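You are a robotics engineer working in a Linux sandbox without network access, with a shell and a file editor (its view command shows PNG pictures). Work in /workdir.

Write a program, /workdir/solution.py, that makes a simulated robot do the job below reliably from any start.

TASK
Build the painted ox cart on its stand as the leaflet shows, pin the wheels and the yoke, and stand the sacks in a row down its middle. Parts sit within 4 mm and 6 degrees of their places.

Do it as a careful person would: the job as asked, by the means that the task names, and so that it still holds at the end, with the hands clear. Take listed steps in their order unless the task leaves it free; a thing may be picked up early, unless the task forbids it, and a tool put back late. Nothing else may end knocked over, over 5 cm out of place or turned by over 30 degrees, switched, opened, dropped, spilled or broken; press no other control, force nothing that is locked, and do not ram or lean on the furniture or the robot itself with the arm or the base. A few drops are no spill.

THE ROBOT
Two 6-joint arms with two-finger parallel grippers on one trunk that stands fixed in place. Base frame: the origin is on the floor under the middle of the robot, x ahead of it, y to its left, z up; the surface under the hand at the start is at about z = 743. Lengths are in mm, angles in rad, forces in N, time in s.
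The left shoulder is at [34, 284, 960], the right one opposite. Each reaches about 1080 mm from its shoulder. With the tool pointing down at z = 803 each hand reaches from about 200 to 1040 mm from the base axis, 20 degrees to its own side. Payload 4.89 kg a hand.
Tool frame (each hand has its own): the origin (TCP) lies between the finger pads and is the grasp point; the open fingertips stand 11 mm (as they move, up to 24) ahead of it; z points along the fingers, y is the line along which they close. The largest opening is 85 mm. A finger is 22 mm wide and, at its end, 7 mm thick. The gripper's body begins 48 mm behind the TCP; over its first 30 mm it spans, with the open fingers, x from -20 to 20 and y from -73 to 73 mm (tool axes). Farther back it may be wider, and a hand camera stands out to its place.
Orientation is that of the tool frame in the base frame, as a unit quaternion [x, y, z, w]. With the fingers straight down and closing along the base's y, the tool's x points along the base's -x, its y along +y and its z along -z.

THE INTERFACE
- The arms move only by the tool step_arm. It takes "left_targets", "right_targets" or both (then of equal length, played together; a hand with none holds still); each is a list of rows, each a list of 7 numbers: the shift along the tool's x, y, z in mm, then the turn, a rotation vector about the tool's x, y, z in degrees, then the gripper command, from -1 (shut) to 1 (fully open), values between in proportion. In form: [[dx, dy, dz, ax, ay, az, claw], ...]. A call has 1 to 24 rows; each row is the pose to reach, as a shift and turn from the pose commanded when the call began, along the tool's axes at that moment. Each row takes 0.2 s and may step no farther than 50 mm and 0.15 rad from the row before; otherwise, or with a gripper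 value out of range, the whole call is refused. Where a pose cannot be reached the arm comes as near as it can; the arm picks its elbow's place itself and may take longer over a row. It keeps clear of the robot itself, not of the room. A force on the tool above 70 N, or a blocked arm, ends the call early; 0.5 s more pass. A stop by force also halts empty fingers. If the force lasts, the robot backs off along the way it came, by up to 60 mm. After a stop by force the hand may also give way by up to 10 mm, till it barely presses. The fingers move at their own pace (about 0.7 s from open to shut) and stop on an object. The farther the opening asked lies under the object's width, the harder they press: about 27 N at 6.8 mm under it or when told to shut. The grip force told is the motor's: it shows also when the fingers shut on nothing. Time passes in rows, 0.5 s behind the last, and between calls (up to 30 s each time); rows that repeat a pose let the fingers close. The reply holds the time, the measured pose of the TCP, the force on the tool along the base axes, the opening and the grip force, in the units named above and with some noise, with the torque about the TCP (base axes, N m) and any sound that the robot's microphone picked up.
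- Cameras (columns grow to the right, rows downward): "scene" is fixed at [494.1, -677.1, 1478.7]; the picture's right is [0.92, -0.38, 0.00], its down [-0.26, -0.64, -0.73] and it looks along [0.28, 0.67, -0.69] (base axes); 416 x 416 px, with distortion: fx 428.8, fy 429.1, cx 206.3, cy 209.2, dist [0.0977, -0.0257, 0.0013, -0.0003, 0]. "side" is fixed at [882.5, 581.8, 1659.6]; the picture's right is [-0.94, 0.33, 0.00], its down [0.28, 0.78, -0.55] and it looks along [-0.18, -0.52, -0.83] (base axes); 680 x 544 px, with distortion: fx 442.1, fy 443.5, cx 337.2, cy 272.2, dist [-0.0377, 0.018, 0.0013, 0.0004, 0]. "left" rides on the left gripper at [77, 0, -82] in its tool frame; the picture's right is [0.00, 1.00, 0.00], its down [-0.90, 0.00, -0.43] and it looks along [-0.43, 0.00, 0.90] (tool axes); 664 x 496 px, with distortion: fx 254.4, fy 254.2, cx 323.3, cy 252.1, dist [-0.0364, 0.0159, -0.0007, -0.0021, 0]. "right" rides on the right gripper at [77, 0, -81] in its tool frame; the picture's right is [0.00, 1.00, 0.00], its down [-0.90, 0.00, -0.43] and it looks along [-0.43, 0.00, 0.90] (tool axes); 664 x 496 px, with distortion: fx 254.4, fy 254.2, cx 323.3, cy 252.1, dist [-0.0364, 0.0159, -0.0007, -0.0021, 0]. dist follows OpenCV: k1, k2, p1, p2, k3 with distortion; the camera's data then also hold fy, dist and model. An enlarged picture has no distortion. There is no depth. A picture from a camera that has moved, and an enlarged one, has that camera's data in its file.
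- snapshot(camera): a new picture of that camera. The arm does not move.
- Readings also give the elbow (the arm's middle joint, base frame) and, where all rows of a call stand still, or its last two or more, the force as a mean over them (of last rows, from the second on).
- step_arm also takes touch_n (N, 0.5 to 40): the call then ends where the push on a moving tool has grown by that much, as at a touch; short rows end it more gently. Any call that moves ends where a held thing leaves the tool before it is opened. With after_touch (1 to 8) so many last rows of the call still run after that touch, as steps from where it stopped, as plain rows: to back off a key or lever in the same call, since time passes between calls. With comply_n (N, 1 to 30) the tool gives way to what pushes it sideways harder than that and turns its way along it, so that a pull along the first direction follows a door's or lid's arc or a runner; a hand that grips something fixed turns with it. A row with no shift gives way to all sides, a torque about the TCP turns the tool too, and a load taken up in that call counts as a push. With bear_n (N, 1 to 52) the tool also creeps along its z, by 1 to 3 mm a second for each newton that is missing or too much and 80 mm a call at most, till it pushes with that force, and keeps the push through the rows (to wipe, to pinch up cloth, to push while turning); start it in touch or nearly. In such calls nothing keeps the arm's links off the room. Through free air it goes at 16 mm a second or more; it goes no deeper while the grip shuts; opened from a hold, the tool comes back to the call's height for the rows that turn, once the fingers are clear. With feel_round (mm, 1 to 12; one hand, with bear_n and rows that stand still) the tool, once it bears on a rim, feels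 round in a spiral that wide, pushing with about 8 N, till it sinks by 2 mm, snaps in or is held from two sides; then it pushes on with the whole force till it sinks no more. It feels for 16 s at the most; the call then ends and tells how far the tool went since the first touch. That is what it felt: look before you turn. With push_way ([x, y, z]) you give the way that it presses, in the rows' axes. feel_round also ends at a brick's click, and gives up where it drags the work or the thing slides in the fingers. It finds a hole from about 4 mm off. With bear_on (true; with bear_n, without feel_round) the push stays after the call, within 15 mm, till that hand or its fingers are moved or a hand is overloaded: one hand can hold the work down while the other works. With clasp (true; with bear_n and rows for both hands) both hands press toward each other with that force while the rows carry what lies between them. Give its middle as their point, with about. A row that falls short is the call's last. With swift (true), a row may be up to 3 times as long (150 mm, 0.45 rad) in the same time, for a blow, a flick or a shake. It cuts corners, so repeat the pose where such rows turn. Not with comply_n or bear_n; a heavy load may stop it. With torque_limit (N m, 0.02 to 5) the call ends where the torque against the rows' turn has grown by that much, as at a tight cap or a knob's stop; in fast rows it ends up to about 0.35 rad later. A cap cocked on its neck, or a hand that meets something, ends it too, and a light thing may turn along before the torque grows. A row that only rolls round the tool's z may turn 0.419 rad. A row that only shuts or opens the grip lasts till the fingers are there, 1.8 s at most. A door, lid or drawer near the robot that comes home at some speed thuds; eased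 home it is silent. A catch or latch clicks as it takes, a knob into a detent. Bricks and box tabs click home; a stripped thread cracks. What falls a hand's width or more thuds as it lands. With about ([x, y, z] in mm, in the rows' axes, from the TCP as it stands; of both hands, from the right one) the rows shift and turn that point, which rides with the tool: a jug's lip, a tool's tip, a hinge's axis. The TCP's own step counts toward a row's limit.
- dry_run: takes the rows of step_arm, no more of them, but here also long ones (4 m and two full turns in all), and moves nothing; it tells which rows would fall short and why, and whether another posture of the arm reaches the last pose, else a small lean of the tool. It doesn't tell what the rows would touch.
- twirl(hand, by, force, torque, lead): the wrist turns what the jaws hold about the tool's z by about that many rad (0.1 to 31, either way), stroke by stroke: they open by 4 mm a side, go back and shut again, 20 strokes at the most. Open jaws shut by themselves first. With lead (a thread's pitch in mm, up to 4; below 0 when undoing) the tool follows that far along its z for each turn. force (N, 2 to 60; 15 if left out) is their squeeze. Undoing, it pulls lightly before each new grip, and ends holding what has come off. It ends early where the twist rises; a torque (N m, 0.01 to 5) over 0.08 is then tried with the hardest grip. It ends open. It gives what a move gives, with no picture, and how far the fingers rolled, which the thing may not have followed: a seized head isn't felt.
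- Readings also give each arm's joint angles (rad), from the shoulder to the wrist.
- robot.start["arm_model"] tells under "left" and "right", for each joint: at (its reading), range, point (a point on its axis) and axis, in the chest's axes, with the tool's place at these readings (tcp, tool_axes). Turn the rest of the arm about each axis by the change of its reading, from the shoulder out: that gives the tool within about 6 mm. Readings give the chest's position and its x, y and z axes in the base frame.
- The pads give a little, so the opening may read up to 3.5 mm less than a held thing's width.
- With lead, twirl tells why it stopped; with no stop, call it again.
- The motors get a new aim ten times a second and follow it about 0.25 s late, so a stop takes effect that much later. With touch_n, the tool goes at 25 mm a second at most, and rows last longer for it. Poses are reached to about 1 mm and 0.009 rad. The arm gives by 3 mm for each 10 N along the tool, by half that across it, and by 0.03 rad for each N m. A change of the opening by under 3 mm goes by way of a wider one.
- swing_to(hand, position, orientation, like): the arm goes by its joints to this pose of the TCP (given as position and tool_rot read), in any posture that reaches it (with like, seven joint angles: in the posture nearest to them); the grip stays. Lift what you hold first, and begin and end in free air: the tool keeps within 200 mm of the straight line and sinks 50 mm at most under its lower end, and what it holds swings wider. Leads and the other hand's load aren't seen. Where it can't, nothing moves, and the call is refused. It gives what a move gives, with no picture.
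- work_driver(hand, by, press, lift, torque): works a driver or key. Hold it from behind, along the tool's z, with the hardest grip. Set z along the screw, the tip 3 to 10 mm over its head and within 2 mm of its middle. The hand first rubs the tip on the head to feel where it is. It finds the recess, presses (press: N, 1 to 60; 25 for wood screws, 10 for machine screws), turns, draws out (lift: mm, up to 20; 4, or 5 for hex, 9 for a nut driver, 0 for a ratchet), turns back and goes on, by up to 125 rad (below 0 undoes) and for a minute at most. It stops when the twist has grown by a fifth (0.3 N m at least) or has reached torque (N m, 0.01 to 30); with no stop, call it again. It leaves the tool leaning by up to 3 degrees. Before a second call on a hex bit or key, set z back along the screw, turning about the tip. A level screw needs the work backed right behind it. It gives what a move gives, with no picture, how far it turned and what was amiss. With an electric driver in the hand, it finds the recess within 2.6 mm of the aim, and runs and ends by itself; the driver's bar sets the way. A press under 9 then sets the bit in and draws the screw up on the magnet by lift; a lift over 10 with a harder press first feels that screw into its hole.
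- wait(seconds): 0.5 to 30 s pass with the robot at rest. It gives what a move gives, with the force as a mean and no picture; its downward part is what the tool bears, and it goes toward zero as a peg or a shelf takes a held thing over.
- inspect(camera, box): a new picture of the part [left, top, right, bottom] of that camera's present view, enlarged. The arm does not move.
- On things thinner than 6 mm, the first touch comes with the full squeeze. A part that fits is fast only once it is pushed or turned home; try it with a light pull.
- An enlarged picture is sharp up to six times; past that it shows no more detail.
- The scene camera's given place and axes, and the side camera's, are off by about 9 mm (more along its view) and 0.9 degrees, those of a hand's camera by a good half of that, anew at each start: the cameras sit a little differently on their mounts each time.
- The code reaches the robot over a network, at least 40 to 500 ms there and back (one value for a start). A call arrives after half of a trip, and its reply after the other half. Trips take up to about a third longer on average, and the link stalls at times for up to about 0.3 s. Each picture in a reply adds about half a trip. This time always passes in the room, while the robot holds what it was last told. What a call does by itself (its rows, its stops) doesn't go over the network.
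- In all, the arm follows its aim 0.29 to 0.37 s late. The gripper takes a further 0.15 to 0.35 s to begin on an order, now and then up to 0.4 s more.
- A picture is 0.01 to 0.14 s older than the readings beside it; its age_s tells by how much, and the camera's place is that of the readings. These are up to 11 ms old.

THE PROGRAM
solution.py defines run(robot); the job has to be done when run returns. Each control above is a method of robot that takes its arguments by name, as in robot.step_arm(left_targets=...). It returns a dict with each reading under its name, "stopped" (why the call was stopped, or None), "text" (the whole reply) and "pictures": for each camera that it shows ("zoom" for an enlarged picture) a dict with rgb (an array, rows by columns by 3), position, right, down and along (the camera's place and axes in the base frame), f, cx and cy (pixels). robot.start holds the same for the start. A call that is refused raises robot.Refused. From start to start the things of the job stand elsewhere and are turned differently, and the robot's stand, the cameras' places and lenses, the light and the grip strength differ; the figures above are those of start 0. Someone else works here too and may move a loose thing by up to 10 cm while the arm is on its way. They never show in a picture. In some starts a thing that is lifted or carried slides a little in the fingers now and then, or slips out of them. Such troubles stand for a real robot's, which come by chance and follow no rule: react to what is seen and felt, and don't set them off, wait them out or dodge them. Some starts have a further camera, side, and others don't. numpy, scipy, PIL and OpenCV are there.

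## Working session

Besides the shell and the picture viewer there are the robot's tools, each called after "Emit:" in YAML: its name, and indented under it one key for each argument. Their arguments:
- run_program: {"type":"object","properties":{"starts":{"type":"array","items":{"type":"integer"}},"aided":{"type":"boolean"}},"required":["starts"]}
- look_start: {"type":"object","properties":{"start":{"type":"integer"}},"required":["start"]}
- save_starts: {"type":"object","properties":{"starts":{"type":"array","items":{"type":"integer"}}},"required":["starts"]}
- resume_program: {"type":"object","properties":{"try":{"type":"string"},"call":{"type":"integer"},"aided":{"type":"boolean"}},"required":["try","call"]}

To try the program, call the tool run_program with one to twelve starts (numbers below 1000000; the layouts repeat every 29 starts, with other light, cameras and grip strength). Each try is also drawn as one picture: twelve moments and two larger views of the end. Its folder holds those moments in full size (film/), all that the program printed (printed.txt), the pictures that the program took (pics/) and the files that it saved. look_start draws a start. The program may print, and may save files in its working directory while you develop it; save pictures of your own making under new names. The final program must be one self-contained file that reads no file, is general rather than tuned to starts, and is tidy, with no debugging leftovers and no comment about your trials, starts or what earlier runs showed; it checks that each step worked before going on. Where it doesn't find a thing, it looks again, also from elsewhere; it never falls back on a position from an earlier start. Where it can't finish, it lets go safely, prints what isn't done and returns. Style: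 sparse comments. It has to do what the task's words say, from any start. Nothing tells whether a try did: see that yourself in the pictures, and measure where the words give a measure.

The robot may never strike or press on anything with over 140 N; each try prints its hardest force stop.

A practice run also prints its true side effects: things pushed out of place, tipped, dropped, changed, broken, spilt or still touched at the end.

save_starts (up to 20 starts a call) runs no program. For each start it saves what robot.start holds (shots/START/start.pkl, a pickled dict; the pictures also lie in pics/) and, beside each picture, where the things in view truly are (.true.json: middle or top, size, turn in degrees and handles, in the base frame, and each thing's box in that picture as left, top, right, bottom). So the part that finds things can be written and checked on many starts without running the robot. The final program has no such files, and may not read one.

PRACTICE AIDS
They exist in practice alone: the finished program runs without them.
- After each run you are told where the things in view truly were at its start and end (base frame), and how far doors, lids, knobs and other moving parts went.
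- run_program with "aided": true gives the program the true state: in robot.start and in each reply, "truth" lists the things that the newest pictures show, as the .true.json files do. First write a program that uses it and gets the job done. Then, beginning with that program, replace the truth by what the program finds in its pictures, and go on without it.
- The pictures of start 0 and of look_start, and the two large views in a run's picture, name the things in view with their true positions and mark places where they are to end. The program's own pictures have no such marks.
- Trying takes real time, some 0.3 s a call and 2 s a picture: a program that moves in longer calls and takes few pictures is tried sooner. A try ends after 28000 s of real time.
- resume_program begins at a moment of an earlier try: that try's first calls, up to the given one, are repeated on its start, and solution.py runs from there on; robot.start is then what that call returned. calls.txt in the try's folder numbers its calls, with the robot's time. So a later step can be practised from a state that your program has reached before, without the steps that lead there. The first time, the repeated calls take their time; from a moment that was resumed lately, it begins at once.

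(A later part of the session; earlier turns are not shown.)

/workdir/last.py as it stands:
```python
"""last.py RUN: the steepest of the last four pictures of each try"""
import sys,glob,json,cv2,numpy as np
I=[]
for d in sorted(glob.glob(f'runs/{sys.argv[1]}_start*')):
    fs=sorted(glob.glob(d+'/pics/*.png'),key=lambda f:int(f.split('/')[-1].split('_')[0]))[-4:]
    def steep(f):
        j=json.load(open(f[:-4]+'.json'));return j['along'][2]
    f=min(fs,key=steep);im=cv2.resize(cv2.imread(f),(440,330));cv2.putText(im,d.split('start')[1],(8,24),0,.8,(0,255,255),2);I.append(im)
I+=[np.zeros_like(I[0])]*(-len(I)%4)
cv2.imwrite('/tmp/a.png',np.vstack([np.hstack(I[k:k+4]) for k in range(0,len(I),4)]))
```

View /tmp/a.png

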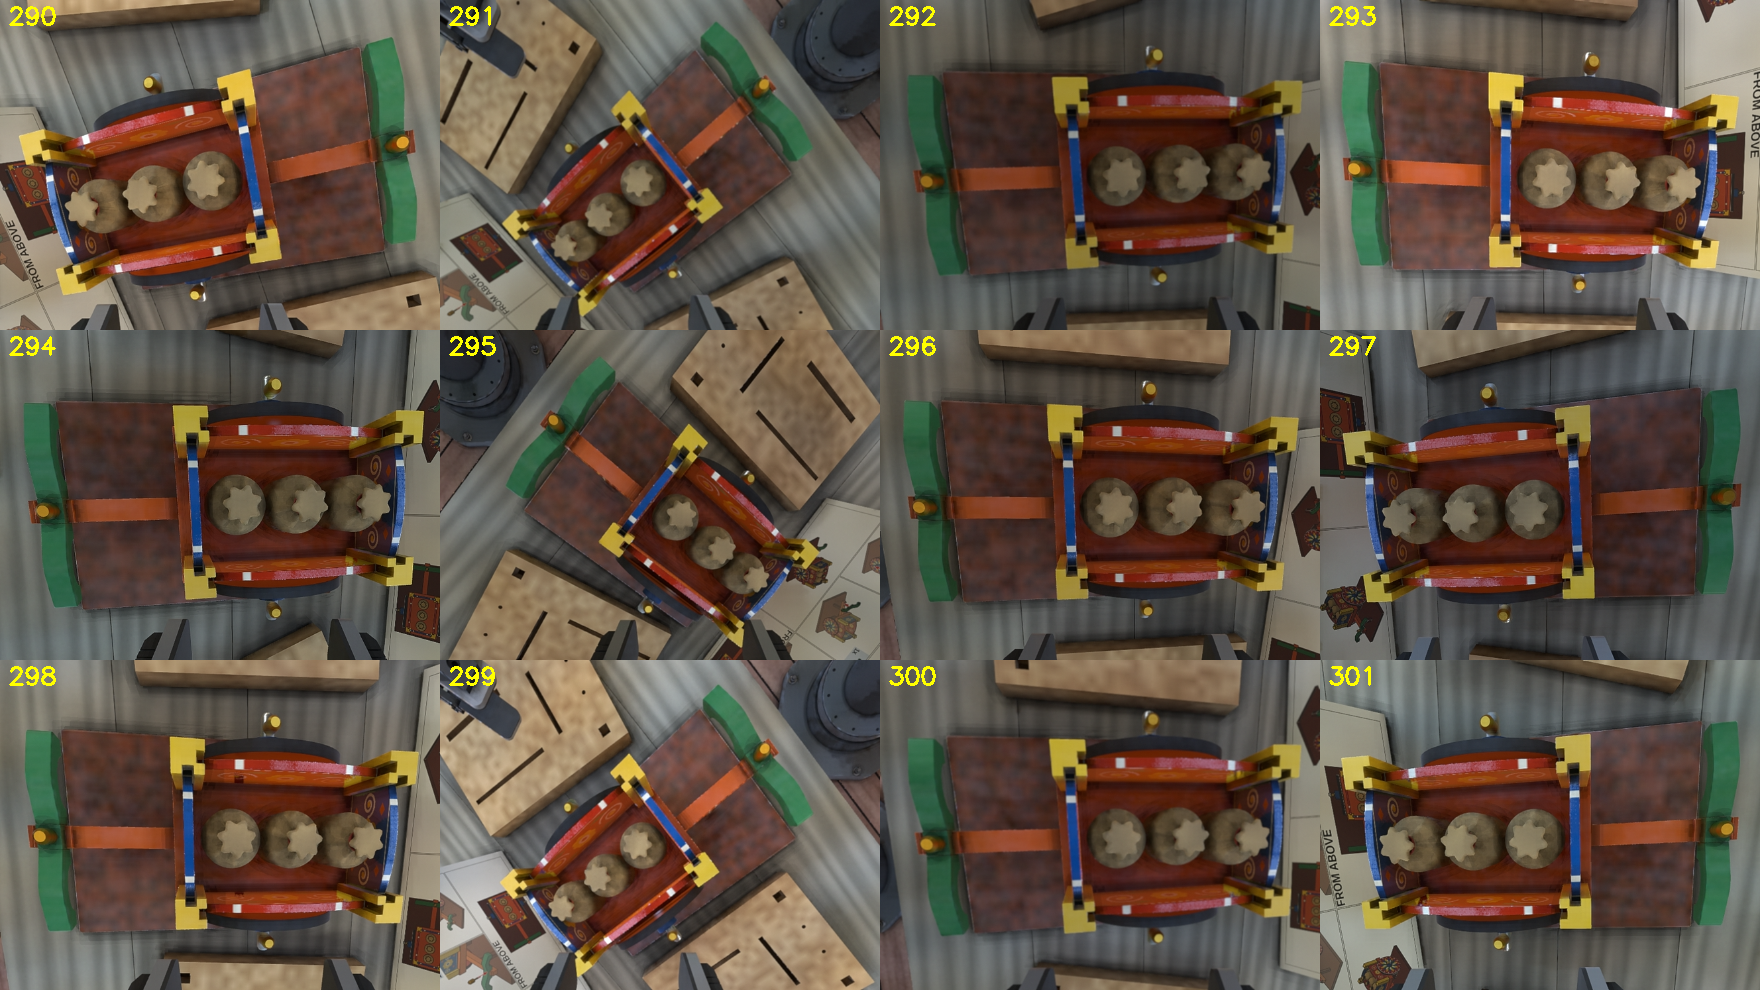

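Emit:
run_program:
  starts: [302,303,304,305,306,307,308,309,310,311,312,313]

```text
start 302: the program ran to its end; ended at 1129 s after 541 calls; force stops 0; side effects: none; picture: runs/023_start302/film.png
truly, at the start (base frame, mm): cart stand middle [693.0, -91.0, 803.0], turned 84.0 degrees; painted wheel middle [832.0, 212.0, 816.0], turned 1.0 degrees; brass pin middle [695.0, 306.0, 749.0], turned -2.0 degrees; cart side middle [830.0, 110.0, 791.0], turned 0.0 degrees; cart gate middle [732.0, 155.0, 794.0], turned -90.0 degrees; painted wheel middle [902.0, -415.0, 816.0], turned 177.0 degrees; brass pin middle [753.0, -372.0, 770.0], turned -93.0 degrees; cart side middle [906.0, -313.0, 791.0], turned -3.0 degrees; cart gate middle [806.0, -353.0, 794.0], turned -93.0 degrees; grooved stake middle [680.0, 230.0, 801.0], turned -90.0 degrees; grooved stake middle [680.0, 80.0, 801.0], turned -90.0 degrees; grooved stake middle [757.0, -275.0, 801.0], turned 87.0 degrees; grooved stake middle [750.0, -425.0, 801.0], turned 87.0 degrees; ox yoke middle [584.0, 198.0, 756.0], turned -104.0 degrees; brass pin middle [896.0, 290.0, 749.0], turned -6.0 degrees; little coffee sack middle [660.0, -285.0, 784.0], turned -7.0 degrees
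truly, at the end (base frame, mm): cart stand middle [693.0, -90.0, 803.0], turned 84.0 degrees; painted wheel middle [645.0, -10.0, 827.0], turned -5.0 degrees; brass pin middle [647.0, 11.0, 829.0], turned -10.0 degrees; cart side middle [643.0, -37.0, 893.0], turned -6.0 degrees; cart gate middle [568.0, -78.0, 896.0], turned -95.0 degrees; painted wheel middle [631.0, -160.0, 827.0], turned 174.0 degrees; brass pin middle [629.0, -180.0, 829.0], turned 174.0 degrees; cart side middle [633.0, -132.0, 893.0], turned -6.0 degrees; cart gate middle [708.0, -92.0, 896.0], turned 85.0 degrees; grooved stake middle [573.0, -30.0, 889.0], turned -96.0 degrees; grooved stake middle [564.0, -126.0, 889.0], turned -6.0 degrees; grooved stake middle [703.0, -140.0, 889.0], turned 83.0 degrees; grooved stake middle [712.0, -44.0, 889.0], turned 174.0 degrees; ox yoke middle [817.0, -103.0, 848.0], turned -96.0 degrees; brass pin middle [817.0, -103.0, 848.0], turned -24.0 degrees; little coffee sack middle [638.0, -85.0, 904.0], turned 4.0 degrees
Trying again: left arm: stopped in row 1 (right hand): the held thing left the tool; the commanded pose is now the measured one.
Trying again: left arm: stopped in row 4 (left hand): the held thing left the tool; the commanded pose is now the measured one.
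The cart is built, pinned and loaded.

start 303: the program ran to its end; ended at 1178 s after 550 calls; force stops 0; side effects: none; picture: runs/023_start303/film.png
truly, at the start (base frame, mm): cart stand middle [750.0, 10.0, 803.0], turned -90.0 degrees; painted wheel middle [850.0, 345.0, 816.0], turned 4.0 degrees; brass pin middle [851.0, 152.0, 749.0], turned -80.0 degrees; cart side middle [855.0, 242.0, 791.0], turned 3.0 degrees; cart gate middle [754.0, 281.0, 794.0], turned -87.0 degrees; painted wheel middle [881.0, -317.0, 816.0], turned -169.0 degrees; brass pin middle [652.0, -218.0, 749.0], turned -178.0 degrees; cart side middle [859.0, -217.0, 791.0], turned 12.0 degrees; cart gate middle [772.0, -281.0, 794.0], turned -78.0 degrees; grooved stake middle [698.0, 353.0, 801.0], turned -87.0 degrees; grooved stake middle [707.0, 203.0, 801.0], turned -87.0 degrees; grooved stake middle [706.0, -218.0, 801.0], turned 102.0 degrees; grooved stake middle [736.0, -365.0, 801.0], turned 102.0 degrees; ox yoke middle [608.0, 298.0, 756.0], turned 110.0 degrees; brass pin middle [916.0, 146.0, 749.0], turned -65.0 degrees; little coffee sack middle [565.0, -91.0, 784.0], turned -163.0 degrees
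truly, at the end (base frame, mm): cart stand middle [750.0, 10.0, 803.0], turned -90.0 degrees; painted wheel middle [805.0, 85.0, 827.0], turned 0.0 degrees; brass pin middle [625.0, 9.0, 848.0], turned -13.0 degrees; cart side middle [806.0, 57.0, 893.0], turned 0.0 degrees; cart gate middle [875.0, 10.0, 896.0], turned 90.0 degrees; painted wheel middle [805.0, -65.0, 827.0], turned 180.0 degrees; brass pin middle [805.0, 106.0, 829.0], turned -13.0 degrees; cart side middle [806.0, -38.0, 893.0], turned 0.0 degrees; cart gate middle [735.0, 9.0, 896.0], turned 91.0 degrees; grooved stake middle [735.0, 58.0, 889.0], turned -91.0 degrees; grooved stake middle [735.0, -38.0, 889.0], turned 0.0 degrees; grooved stake middle [875.0, 57.0, 889.0], turned 180.0 degrees; grooved stake middle [875.0, -38.0, 889.0], turned 90.0 degrees; ox yoke middle [625.0, 10.0, 848.0], turned 90.0 degrees; brass pin middle [805.0, -86.0, 829.0], turned 165.0 degrees; little coffee sack middle [806.0, 10.0, 904.0], turned 176.0 degrees
The cart is built, pinned and loaded.

start 304: the program ran to its end; ended at 1003 s after 511 calls; force stops 0; side effects: none; picture: runs/023_start304/film.png
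truly, at the start (base frame, mm): cart stand middle [786.0, -99.0, 803.0], turned -91.0 degrees; painted wheel middle [827.0, 199.0, 816.0], turned 1.0 degrees; brass pin middle [821.0, 301.0, 749.0], turned 108.0 degrees; cart side middle [826.0, 96.0, 791.0], turned 0.0 degrees; cart gate middle [728.0, 141.0, 794.0], turned -90.0 degrees; painted wheel middle [909.0, -386.0, 816.0], turned -175.0 degrees; brass pin middle [755.0, -366.0, 770.0], turned -84.0 degrees; cart side middle [898.0, -284.0, 791.0], turned 6.0 degrees; cart gate middle [805.0, -339.0, 794.0], turned -84.0 degrees; grooved stake middle [675.0, 216.0, 801.0], turned -90.0 degrees; grooved stake middle [676.0, 66.0, 801.0], turned -90.0 degrees; grooved stake middle [745.0, -269.0, 801.0], turned 96.0 degrees; grooved stake middle [760.0, -418.0, 801.0], turned 96.0 degrees; ox yoke middle [603.0, 236.0, 756.0], turned -90.0 degrees; brass pin middle [578.0, 112.0, 749.0], turned 32.0 degrees; little coffee sack middle [612.0, -247.0, 784.0], turned -88.0 degrees
truly, at the end (base frame, mm): cart stand middle [786.0, -99.0, 803.0], turned -91.0 degrees; painted wheel middle [843.0, -25.0, 827.0], turned -1.0 degrees; brass pin middle [843.0, -4.0, 829.0], turned 1.0 degrees; cart side middle [843.0, -52.0, 893.0], turned -1.0 degrees; cart gate middle [911.0, -101.0, 896.0], turned -91.0 degrees; painted wheel middle [840.0, -176.0, 828.0], turned 180.0 degrees; brass pin middle [661.0, -97.0, 848.0], turned 14.0 degrees; cart side middle [840.0, -148.0, 893.0], turned -1.0 degrees; cart gate middle [771.0, -99.0, 896.0], turned 89.0 degrees; grooved stake middle [913.0, -54.0, 889.0], turned 179.0 degrees; grooved stake middle [772.0, -51.0, 889.0], turned -91.0 degrees; grooved stake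 middle [910.0, -150.0, 889.0], turned 89.0 degrees; grooved stake middle [770.0, -147.0, 889.0], turned -1.0 degrees; ox yoke middle [661.0, -97.0, 848.0], turned -91.0 degrees; brass pin middle [839.0, -196.0, 829.0], turned 176.0 degrees; little coffee sack middle [884.0, -101.0, 904.0], turned -93.0 degrees
The cart is built, pinned and loaded.

start 305: the program ran to its end; ended at 1205 s after 552 calls; force stops 0; side effects: none; picture: runs/023_start305/film.png
truly, at the start (base frame, mm): cart stand middle [768.0, 2.0, 803.0], turned -89.0 degrees; painted wheel middle [837.0, 301.0, 816.0], turned -3.0 degrees; brass pin middle [794.0, 428.0, 749.0], turned -90.0 degrees; cart side middle [828.0, 199.0, 791.0], turned -4.0 degrees; cart gate middle [734.0, 250.0, 794.0], turned -94.0 degrees; painted wheel middle [832.0, -348.0, 816.0], turned 151.0 degrees; brass pin middle [716.0, -245.0, 770.0], turned -118.0 degrees; cart side middle [879.0, -257.0, 791.0], turned -28.0 degrees; cart gate middle [772.0, -250.0, 794.0], turned -118.0 degrees; grooved stake middle [687.0, 328.0, 801.0], turned -94.0 degrees; grooved stake middle [677.0, 179.0, 801.0], turned -94.0 degrees; grooved stake middle [761.0, -160.0, 801.0], turned 62.0 degrees; grooved stake middle [691.0, -292.0, 801.0], turned 62.0 degrees; ox yoke middle [606.0, 296.0, 756.0], turned -87.0 degrees; brass pin middle [554.0, 254.0, 749.0], turned 63.0 degrees; little coffee sack middle [583.0, -178.0, 784.0], turned -111.0 degrees
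truly, at the end (base frame, mm): cart stand middle [768.0, 1.0, 803.0], turned -89.0 degrees; painted wheel middle [822.0, 77.0, 827.0], turned 2.0 degrees; brass pin middle [822.0, 99.0, 829.0], turned -162.0 degrees; cart side middle [822.0, 50.0, 893.0], turned 1.0 degrees; cart gate middle [893.0, 4.0, 896.0], turned 91.0 degrees; painted wheel middle [825.0, -73.0, 827.0], turned -179.0 degrees; brass pin middle [644.0, -1.0, 848.0], turned -29.0 degrees; cart side middle [824.0, -45.0, 893.0], turned 1.0 degrees; cart gate middle [753.0, 2.0, 896.0], turned -88.0 degrees; grooved stake middle [892.0, 52.0, 889.0], turned -179.0 degrees; grooved stake middle [753.0, 49.0, 889.0], turned -90.0 degrees; grooved stake middle [754.0, -47.0, 889.0], turned 1.0 degrees; grooved stake middle [894.0, -44.0, 889.0], turned 91.0 degrees; ox yoke middle [643.0, -1.0, 848.0], turned -89.0 degrees; brass pin middle [825.0, -94.0, 829.0], turned -163.0 degrees; little coffee sack middle [824.0, 3.0, 904.0], turned -78.0 degrees
Trying again: left arm: stopped in row 13 (left hand): the held thing left the tool; the commanded pose is now the measured one.
Trying again: the sack is stuck.
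The cart is built, pinned and loaded.

start 306: the program ran to its end; ended at 1027 s after 499 calls; force stops 0; side effects: none; picture: runs/023_start306/film.png
truly, at the start (base frame, mm): cart stand middle [781.0, -11.0, 803.0], turned -92.0 degrees; painted wheel middle [883.0, 356.0, 816.0], turned 10.0 degrees; brass pin middle [903.0, 440.0, 749.0], turned -79.0 degrees; cart side middle [899.0, 255.0, 791.0], turned 10.0 degrees; cart gate middle [794.0, 283.0, 794.0], turned -80.0 degrees; painted wheel middle [831.0, -293.0, 816.0], turned 179.0 degrees; brass pin middle [680.0, -257.0, 770.0], turned -90.0 degrees; cart side middle [830.0, -190.0, 791.0], turned 0.0 degrees; cart gate middle [732.0, -235.0, 794.0], turned -90.0 degrees; grooved stake middle [730.0, 348.0, 801.0], turned -80.0 degrees; grooved stake middle [756.0, 200.0, 801.0], turned -80.0 degrees; grooved stake middle [680.0, -160.0, 801.0], turned 90.0 degrees; grooved stake middle [680.0, -310.0, 801.0], turned 90.0 degrees; ox yoke middle [633.0, 261.0, 756.0], turned -83.0 degrees; brass pin middle [594.0, 144.0, 749.0], turned -180.0 degrees; little coffee sack middle [569.0, -31.0, 784.0], turned -105.0 degrees
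truly, at the end (base frame, mm): cart stand middle [781.0, -11.0, 803.0], turned -92.0 degrees; painted wheel middle [838.0, 62.0, 827.0], turned -1.0 degrees; brass pin middle [839.0, 83.0, 829.0], turned -61.0 degrees; cart side middle [838.0, 35.0, 893.0], turned -2.0 degrees; cart gate middle [766.0, -10.0, 896.0], turned -92.0 degrees; painted wheel middle [834.0, -88.0, 827.0], turned -1.0 degrees; brass pin middle [833.0, -109.0, 829.0], turned -159.0 degrees; cart side middle [835.0, -60.0, 893.0], turned -2.0 degrees; cart gate middle [907.0, -15.0, 896.0], turned 88.0 degrees; grooved stake middle [908.0, 33.0, 889.0], turned 178.0 degrees; grooved stake middle [768.0, 37.0, 889.0], turned -92.0 degrees; grooved stake middle [765.0, -58.0, 889.0], turned -2.0 degrees; grooved stake middle [905.0, -63.0, 889.0], turned 88.0 degrees; ox yoke middle [656.0, -8.0, 848.0], turned -92.0 degrees; brass pin middle [656.0, -7.0, 848.0], turned -16.0 degrees; little coffee sack middle [878.0, -14.0, 904.0], turned -104.0 degrees
The cart is built, pinned and loaded.

start 307: the program ran to its end; ended at 1180 s after 539 calls; force stops 0; side effects: none; picture: runs/023_start307/film.png
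truly, at the start (base frame, mm): cart stand middle [777.0, 87.0, 803.0], turned -89.0 degrees; painted wheel middle [811.0, 392.0, 816.0], turned 5.0 degrees; brass pin middle [951.0, 282.0, 749.0], turned 175.0 degrees; cart side middle [818.0, 290.0, 791.0], turned 5.0 degrees; cart gate middle [716.0, 327.0, 794.0], turned -85.0 degrees; painted wheel middle [872.0, -207.0, 816.0], turned -172.0 degrees; brass pin middle [654.0, -172.0, 749.0], turned -180.0 degrees; cart side middle [856.0, -106.0, 791.0], turned 8.0 degrees; cart gate middle [766.0, -165.0, 794.0], turned -82.0 degrees; grooved stake middle [659.0, 398.0, 801.0], turned -85.0 degrees; grooved stake middle [671.0, 248.0, 801.0], turned -85.0 degrees; grooved stake middle [703.0, -99.0, 801.0], turned 98.0 degrees; grooved stake middle [725.0, -247.0, 801.0], turned 98.0 degrees; ox yoke middle [588.0, 316.0, 756.0], turned -91.0 degrees; brass pin middle [652.0, 467.0, 749.0], turned 65.0 degrees; little coffee sack middle [587.0, 58.0, 784.0], turned 81.0 degrees
truly, at the end (base frame, mm): cart stand middle [777.0, 87.0, 803.0], turned -89.0 degrees; painted wheel middle [831.0, 163.0, 827.0], turned 1.0 degrees; brass pin middle [831.0, 184.0, 829.0], turned -1.0 degrees; cart side middle [832.0, 136.0, 893.0], turned 1.0 degrees; cart gate middle [762.0, 86.0, 896.0], turned -89.0 degrees; painted wheel middle [833.0, 13.0, 827.0], turned -179.0 degrees; brass pin middle [652.0, 85.0, 848.0], turned 76.0 degrees; cart side middle [833.0, 40.0, 893.0], turned 2.0 degrees; cart gate middle [902.0, 89.0, 896.0], turned -89.0 degrees; grooved stake middle [761.0, 135.0, 889.0], turned -90.0 degrees; grooved stake middle [763.0, 39.0, 889.0], turned 1.0 degrees; grooved stake middle [902.0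, 137.0, 889.0], turned -179.0 degrees; grooved stake middle [903.0, 41.0, 889.0], turned 91.0 degrees; ox yoke middle [653.0, 85.0, 848.0], turned -89.0 degrees; brass pin middle [834.0, -8.0, 829.0], turned 132.0 degrees; little coffee sack middle [875.0, 89.0, 904.0], turned 82.0 degrees
Trying again: the sack is not where it was.
The cart is built, pinned and loaded.

start 308: the program ran to its end; ended at 1373 s after 584 calls; force stops 0; side effects: none; picture: runs/023_start308/film.png
truly, at the start (base frame, mm): cart stand middle [833.0, -40.0, 803.0], turned -85.0 degrees; painted wheel middle [846.0, 289.0, 816.0], turned -3.0 degrees; brass pin middle [598.0, 1.0, 749.0], turned 177.0 degrees; cart side middle [838.0, 187.0, 791.0], turned -3.0 degrees; cart gate middle [743.0, 238.0, 794.0], turned -93.0 degrees; painted wheel middle [831.0, -383.0, 816.0], turned 160.0 degrees; brass pin middle [700.0, -299.0, 770.0], turned -110.0 degrees; cart side middle [864.0, -286.0, 791.0], turned -20.0 degrees; cart gate middle [756.0, -296.0, 794.0], turned -110.0 degrees; grooved stake middle [695.0, 316.0, 801.0], turned -93.0 degrees; grooved stake middle [686.0, 166.0, 801.0], turned -93.0 degrees; grooved stake middle [733.0, -208.0, 801.0], turned 70.0 degrees; grooved stake middle [682.0, -349.0, 801.0], turned 70.0 degrees; ox yoke middle [586.0, 306.0, 756.0], turned 110.0 degrees; brass pin middle [563.0, -123.0, 749.0], turned 75.0 degrees; little coffee sack middle [631.0, -73.0, 784.0], turned -133.0 degrees
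truly, at the end (base frame, mm): cart stand middle [795.0, -22.0, 803.0], turned -86.0 degrees; painted wheel middle [845.0, 56.0, 827.0], turned 3.0 degrees; brass pin middle [844.0, 77.0, 829.0], turned -1.0 degrees; cart side middle [847.0, 29.0, 893.0], turned 4.0 degrees; cart gate middle [920.0, -14.0, 896.0], turned 93.0 degrees; painted wheel middle [855.0, -94.0, 827.0], turned 176.0 degrees; brass pin middle [857.0, -115.0, 829.0], turned -176.0 degrees; cart side middle [854.0, -66.0, 893.0], turned 4.0 degrees; cart gate middle [780.0, -23.0, 896.0], turned -86.0 degrees; grooved stake middle [777.0, 24.0, 889.0], turned -86.0 degrees; grooved stake middle [917.0, 34.0, 889.0], turned -176.0 degrees; grooved stake middle [784.0, -71.0, 889.0], turned 4.0 degrees; grooved stake middle [923.0, -62.0, 889.0], turned 94.0 degrees; ox yoke middle [671.0, -31.0, 848.0], turned 93.0 degrees; brass pin middle [670.0, -31.0, 848.0], turned 77.0 degrees; little coffee sack middle [893.0, -16.0, 904.0], turned -142.0 degrees
Trying again: the grip on the pin is wrong.
Trying again: the pin cannot be put there as it is held.
The cart is built, pinned and loaded.

start 309: the program ran to its end; ended at 1135 s after 486 calls; force stops 0; side effects: none; picture: runs/023_start309/film.png
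truly, at the start (base frame, mm): cart stand middle [707.0, 4.0, 803.0], turned -92.0 degrees; painted wheel middle [859.0, 295.0, 816.0], turned 4.0 degrees; brass pin middle [750.0, 420.0, 749.0], turned 169.0 degrees; cart side middle [862.0, 193.0, 791.0], turned 3.0 degrees; cart gate middle [762.0, 233.0, 794.0], turned -87.0 degrees; painted wheel middle [867.0, -308.0, 816.0], turned 177.0 degrees; brass pin middle [718.0, -265.0, 770.0], turned -93.0 degrees; cart side middle [871.0, -206.0, 791.0], turned -3.0 degrees; cart gate middle [771.0, -246.0, 794.0], turned -93.0 degrees; grooved stake middle [706.0, 305.0, 801.0], turned -87.0 degrees; grooved stake middle [714.0, 155.0, 801.0], turned -87.0 degrees; grooved stake middle [723.0, -168.0, 801.0], turned 87.0 degrees; grooved stake middle [715.0, -318.0, 801.0], turned 87.0 degrees; ox yoke middle [582.0, 322.0, 756.0], turned -109.0 degrees; brass pin middle [692.0, 386.0, 749.0], turned -159.0 degrees; little coffee sack middle [590.0, -154.0, 784.0], turned 54.0 degrees
truly, at the end (base frame, mm): cart stand middle [707.0, 4.0, 803.0], turned -92.0 degrees; painted wheel middle [764.0, 77.0, 827.0], turned -1.0 degrees; brass pin middle [764.0, 98.0, 829.0], turned -7.0 degrees; cart side middle [764.0, 50.0, 893.0], turned -1.0 degrees; cart gate middle [692.0, 4.0, 896.0], turned -92.0 degrees; painted wheel middle [759.0, -73.0, 827.0], turned 177.0 degrees; brass pin middle [582.0, 7.0, 848.0], turned -17.0 degrees; cart side middle [760.0, -45.0, 893.0], turned -2.0 degrees; cart gate middle [832.0, 0.0, 896.0], turned 89.0 degrees; grooved stake middle [693.0, 52.0, 889.0], turned -92.0 degrees; grooved stake middle [690.0, -44.0, 889.0], turned -2.0 degrees; grooved stake middle [833.0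, 49.0, 889.0], turned 178.0 degrees; grooved stake middle [830.0, -48.0, 889.0], turned 88.0 degrees; ox yoke middle [582.0, 8.0, 848.0], turned -92.0 degrees; brass pin middle [759.0, -94.0, 829.0], turned 135.0 degrees; little coffee sack middle [762.0, 2.0, 904.0], turned 81.0 degrees
The cart is built, pinned and loaded.

start 310: the program ran to its end; ended at 1219 s after 555 calls; force stops 0; side effects: none; picture: runs/023_start310/film.png
truly, at the start (base frame, mm): cart stand middle [776.0, 4.0, 803.0], turned 88.0 degrees; painted wheel middle [891.0, 320.0, 816.0], turned -2.0 degrees; brass pin middle [656.0, 193.0, 749.0], turned -5.0 degrees; cart side middle [885.0, 218.0, 791.0], turned -3.0 degrees; cart gate middle [789.0, 268.0, 794.0], turned -93.0 degrees; painted wheel middle [866.0, -325.0, 816.0], turned -167.0 degrees; brass pin middle [711.0, -325.0, 770.0], turned -77.0 degrees; cart side middle [841.0, -225.0, 791.0], turned 13.0 degrees; cart gate middle [756.0, -292.0, 794.0], turned -77.0 degrees; grooved stake middle [741.0, 345.0, 801.0], turned -93.0 degrees; grooved stake middle [734.0, 195.0, 801.0], turned -93.0 degrees; grooved stake middle [688.0, -231.0, 801.0], turned 103.0 degrees; grooved stake middle [723.0, -377.0, 801.0], turned 103.0 degrees; ox yoke middle [816.0, 459.0, 756.0], turned -158.0 degrees; brass pin middle [901.0, 150.0, 749.0], turned 91.0 degrees; little coffee sack middle [579.0, -29.0, 784.0], turned -27.0 degrees
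truly, at the end (base frame, mm): cart stand middle [776.0, 4.0, 803.0], turned 88.0 degrees; painted wheel middle [724.0, 81.0, 827.0], turned -2.0 degrees; brass pin middle [901.0, 0.0, 848.0], turned -165.0 degrees; cart side middle [723.0, 54.0, 893.0], turned -2.0 degrees; cart gate middle [791.0, 4.0, 896.0], turned 88.0 degrees; painted wheel middle [719.0, -69.0, 827.0], turned 178.0 degrees; brass pin middle [718.0, -89.0, 829.0], turned 174.0 degrees; cart side middle [719.0, -41.0, 893.0], turned -2.0 degrees; cart gate middle [651.0, 8.0, 896.0], turned 88.0 degrees; grooved stake middle [653.0, 56.0, 889.0], turned -92.0 degrees; grooved stake middle [793.0, 52.0, 889.0], turned 179.0 degrees; grooved stake middle [649.0, -39.0, 889.0], turned -2.0 degrees; grooved stake middle [789.0, -44.0, 889.0], turned 88.0 degrees; ox yoke middle [901.0, 0.0, 848.0], turned 88.0 degrees; brass pin middle [725.0, 102.0, 829.0], turned 13.0 degrees; little coffee sack middle [764.0, 4.0, 904.0], turned 0.0 degrees
The cart is built, pinned and loaded.

start 311: the program ran to its end; ended at 1238 s after 515 calls; force stops 0; side effects: none; picture: runs/023_start311/film.png
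truly, at the start (base frame, mm): cart stand middle [777.0, 1.0, 803.0], turned -94.0 degrees; painted wheel middle [882.0, 353.0, 816.0], turned 12.0 degrees; brass pin middle [614.0, 325.0, 749.0], turned 12.0 degrees; cart side middle [900.0, 252.0, 791.0], turned 11.0 degrees; cart gate middle [795.0, 277.0, 794.0], turned -79.0 degrees; painted wheel middle [865.0, -308.0, 816.0], turned 179.0 degrees; brass pin middle [714.0, -272.0, 770.0], turned -90.0 degrees; cart side middle [864.0, -206.0, 791.0], turned 0.0 degrees; cart gate middle [766.0, -250.0, 794.0], turned -90.0 degrees; grooved stake middle [730.0, 341.0, 801.0], turned -79.0 degrees; grooved stake middle [759.0, 193.0, 801.0], turned -79.0 degrees; grooved stake middle [714.0, -175.0, 801.0], turned 90.0 degrees; grooved stake middle [713.0, -325.0, 801.0], turned 90.0 degrees; ox yoke middle [608.0, 213.0, 756.0], turned 143.0 degrees; brass pin middle [899.0, 196.0, 770.0], turned -140.0 degrees; little coffee sack middle [562.0, -71.0, 784.0], turned 133.0 degrees
truly, at the end (base frame, mm): cart stand middle [777.0, 1.0, 803.0], turned -94.0 degrees; painted wheel middle [837.0, 72.0, 827.0], turned -5.0 degrees; brass pin middle [825.0, -98.0, 829.0], turned 159.0 degrees; cart side middle [835.0, 45.0, 893.0], turned -4.0 degrees; cart gate middle [762.0, 2.0, 896.0], turned -94.0 degrees; painted wheel middle [827.0, -78.0, 827.0], turned 176.0 degrees; brass pin middle [653.0, 9.0, 848.0], turned -34.0 degrees; cart side middle [828.0, -51.0, 893.0], turned -4.0 degrees; cart gate middle [902.0, -8.0, 896.0], turned 87.0 degrees; grooved stake middle [905.0, 40.0, 889.0], turned 176.0 degrees; grooved stake middle [765.0, 50.0, 889.0], turned -94.0 degrees; grooved stake middle [759.0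, -46.0, 889.0], turned -4.0 degrees; grooved stake middle [899.0, -55.0, 889.0], turned 86.0 degrees; ox yoke middle [653.0, 9.0, 848.0], turned 86.0 degrees; brass pin middle [838.0, 93.0, 829.0], turned -18.0 degrees; little coffee sack middle [832.0, -3.0, 904.0], turned 123.0 degrees
Trying again: the pin is not where it was.
The cart is built, pinned and loaded.

start 312: the program ran to its end; ended at 1034 s after 481 calls; force stops 0; side effects: none; picture: runs/023_start312/film.png
truly, at the start (base frame, mm): cart stand middle [772.0, 92.0, 803.0], turned -91.0 degrees; painted wheel middle [875.0, 388.0, 816.0], turned 0.0 degrees; brass pin middle [842.0, 477.0, 749.0], turned 133.0 degrees; cart side middle [873.0, 285.0, 791.0], turned 0.0 degrees; cart gate middle [775.0, 331.0, 794.0], turned -90.0 degrees; painted wheel middle [871.0, -220.0, 816.0], turned -179.0 degrees; brass pin middle [644.0, -99.0, 749.0], turned 61.0 degrees; cart side middle [866.0, -118.0, 791.0], turned 2.0 degrees; cart gate middle [770.0, -166.0, 794.0], turned -88.0 degrees; grooved stake middle [724.0, 406.0, 801.0], turned -90.0 degrees; grooved stake middle [723.0, 256.0, 801.0], turned -90.0 degrees; grooved stake middle [715.0, -93.0, 801.0], turned 92.0 degrees; grooved stake middle [720.0, -243.0, 801.0], turned 92.0 degrees; ox yoke middle [635.0, 331.0, 756.0], turned -110.0 degrees; brass pin middle [559.0, 336.0, 749.0], turned 104.0 degrees; little coffee sack middle [571.0, 166.0, 784.0], turned 132.0 degrees
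truly, at the end (base frame, mm): cart stand middle [772.0, 92.0, 803.0], turned -91.0 degrees; painted wheel middle [828.0, 167.0, 827.0], turned 0.0 degrees; brass pin middle [647.0, 94.0, 848.0], turned 106.0 degrees; cart side middle [828.0, 140.0, 893.0], turned 0.0 degrees; cart gate middle [757.0, 92.0, 896.0], turned 89.0 degrees; painted wheel middle [826.0, 16.0, 827.0], turned 180.0 degrees; brass pin middle [826.0, -5.0, 829.0], turned 179.0 degrees; cart side middle [827.0, 44.0, 893.0], turned -1.0 degrees; cart gate middle [897.0, 90.0, 896.0], turned -91.0 degrees; grooved stake middle [898.0, 139.0, 889.0], turned 179.0 degrees; grooved stake middle [758.0, 140.0, 889.0], turned -90.0 degrees; grooved stake middle [756.0, 44.0, 889.0], turned 0.0 degrees; grooved stake middle [896.0, 43.0, 889.0], turned 90.0 degrees; ox yoke middle [646.0, 94.0, 848.0], turned 89.0 degrees; brass pin middle [828.0, 188.0, 829.0], turned -2.0 degrees; little coffee sack middle [869.0, 91.0, 904.0], turned 139.0 degrees
Trying again: the sack is not where it was.
The cart is built, pinned and loaded.

start 313: the program ran to its end; ended at 1102 s after 540 calls; force stops 0; side effects: none; picture: runs/023_start313/film.png
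truly, at the start (base frame, mm): cart stand middle [809.0, 19.0, 803.0], turned -93.0 degrees; painted wheel middle [832.0, 312.0, 816.0], turned 1.0 degrees; brass pin middle [562.0, 145.0, 749.0], turned -69.0 degrees; cart side middle [830.0, 210.0, 791.0], turned 0.0 degrees; cart gate middle [732.0, 255.0, 794.0], turned -90.0 degrees; painted wheel middle [846.0, -344.0, 816.0], turned 162.0 degrees; brass pin middle [712.0, -264.0, 770.0], turned -108.0 degrees; cart side middle [876.0, -246.0, 791.0], turned -18.0 degrees; cart gate middle [769.0, -259.0, 794.0], turned -108.0 degrees; grooved stake middle [680.0, 330.0, 801.0], turned -90.0 degrees; grooved stake middle [680.0, 180.0, 801.0], turned -90.0 degrees; grooved stake middle [742.0, -172.0, 801.0], turned 72.0 degrees; grooved stake middle [696.0, -315.0, 801.0], turned 72.0 degrees; ox yoke middle [743.0, 402.0, 756.0], turned 16.0 degrees; brass pin middle [879.0, 422.0, 749.0], turned -112.0 degrees; little coffee sack middle [600.0, -66.0, 784.0], turned -111.0 degrees
truly, at the end (base frame, mm): cart stand middle [771.0, 4.0, 803.0], turned -92.0 degrees; painted wheel middle [828.0, 78.0, 827.0], turned -1.0 degrees; brass pin middle [822.0, -94.0, 829.0], turned -166.0 degrees; cart side middle [828.0, 50.0, 893.0], turned -2.0 degrees; cart gate middle [755.0, 5.0, 896.0], turned -92.0 degrees; painted wheel middle [823.0, -72.0, 827.0], turned 177.0 degrees; brass pin middle [646.0, 9.0, 848.0], turned -17.0 degrees; cart side middle [825.0, -45.0, 893.0], turned -2.0 degrees; cart gate middle [896.0, 0.0, 896.0], turned 88.0 degrees; grooved stake middle [757.0, 53.0, 889.0], turned -92.0 degrees; grooved stake middle [897.0, 48.0, 889.0], turned 178.0 degrees; grooved stake middle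 [754.0, -43.0, 889.0], turned -2.0 degrees; grooved stake middle [894.0, -48.0, 889.0], turned 88.0 degrees; ox yoke middle [646.0, 9.0, 848.0], turned -92.0 degrees; brass pin middle [829.0, 98.0, 829.0], turned 17.0 degrees; little coffee sack middle [868.0, 1.0, 904.0], turned -123.0 degrees
The cart is built, pinned and loaded.
```

```bash
cd /workdir && ./py last.py 023
grep -n "left the tool\|stopped" runs/023_start302/calls.txt | cut -c1-300 | head; sed -n 1,3p runs/023_start302/calls.txt | cut -c1-200
```

```text
1 2.2 s step_arm
2 4.2 s step_arm
3 4.3 s snapshot
```

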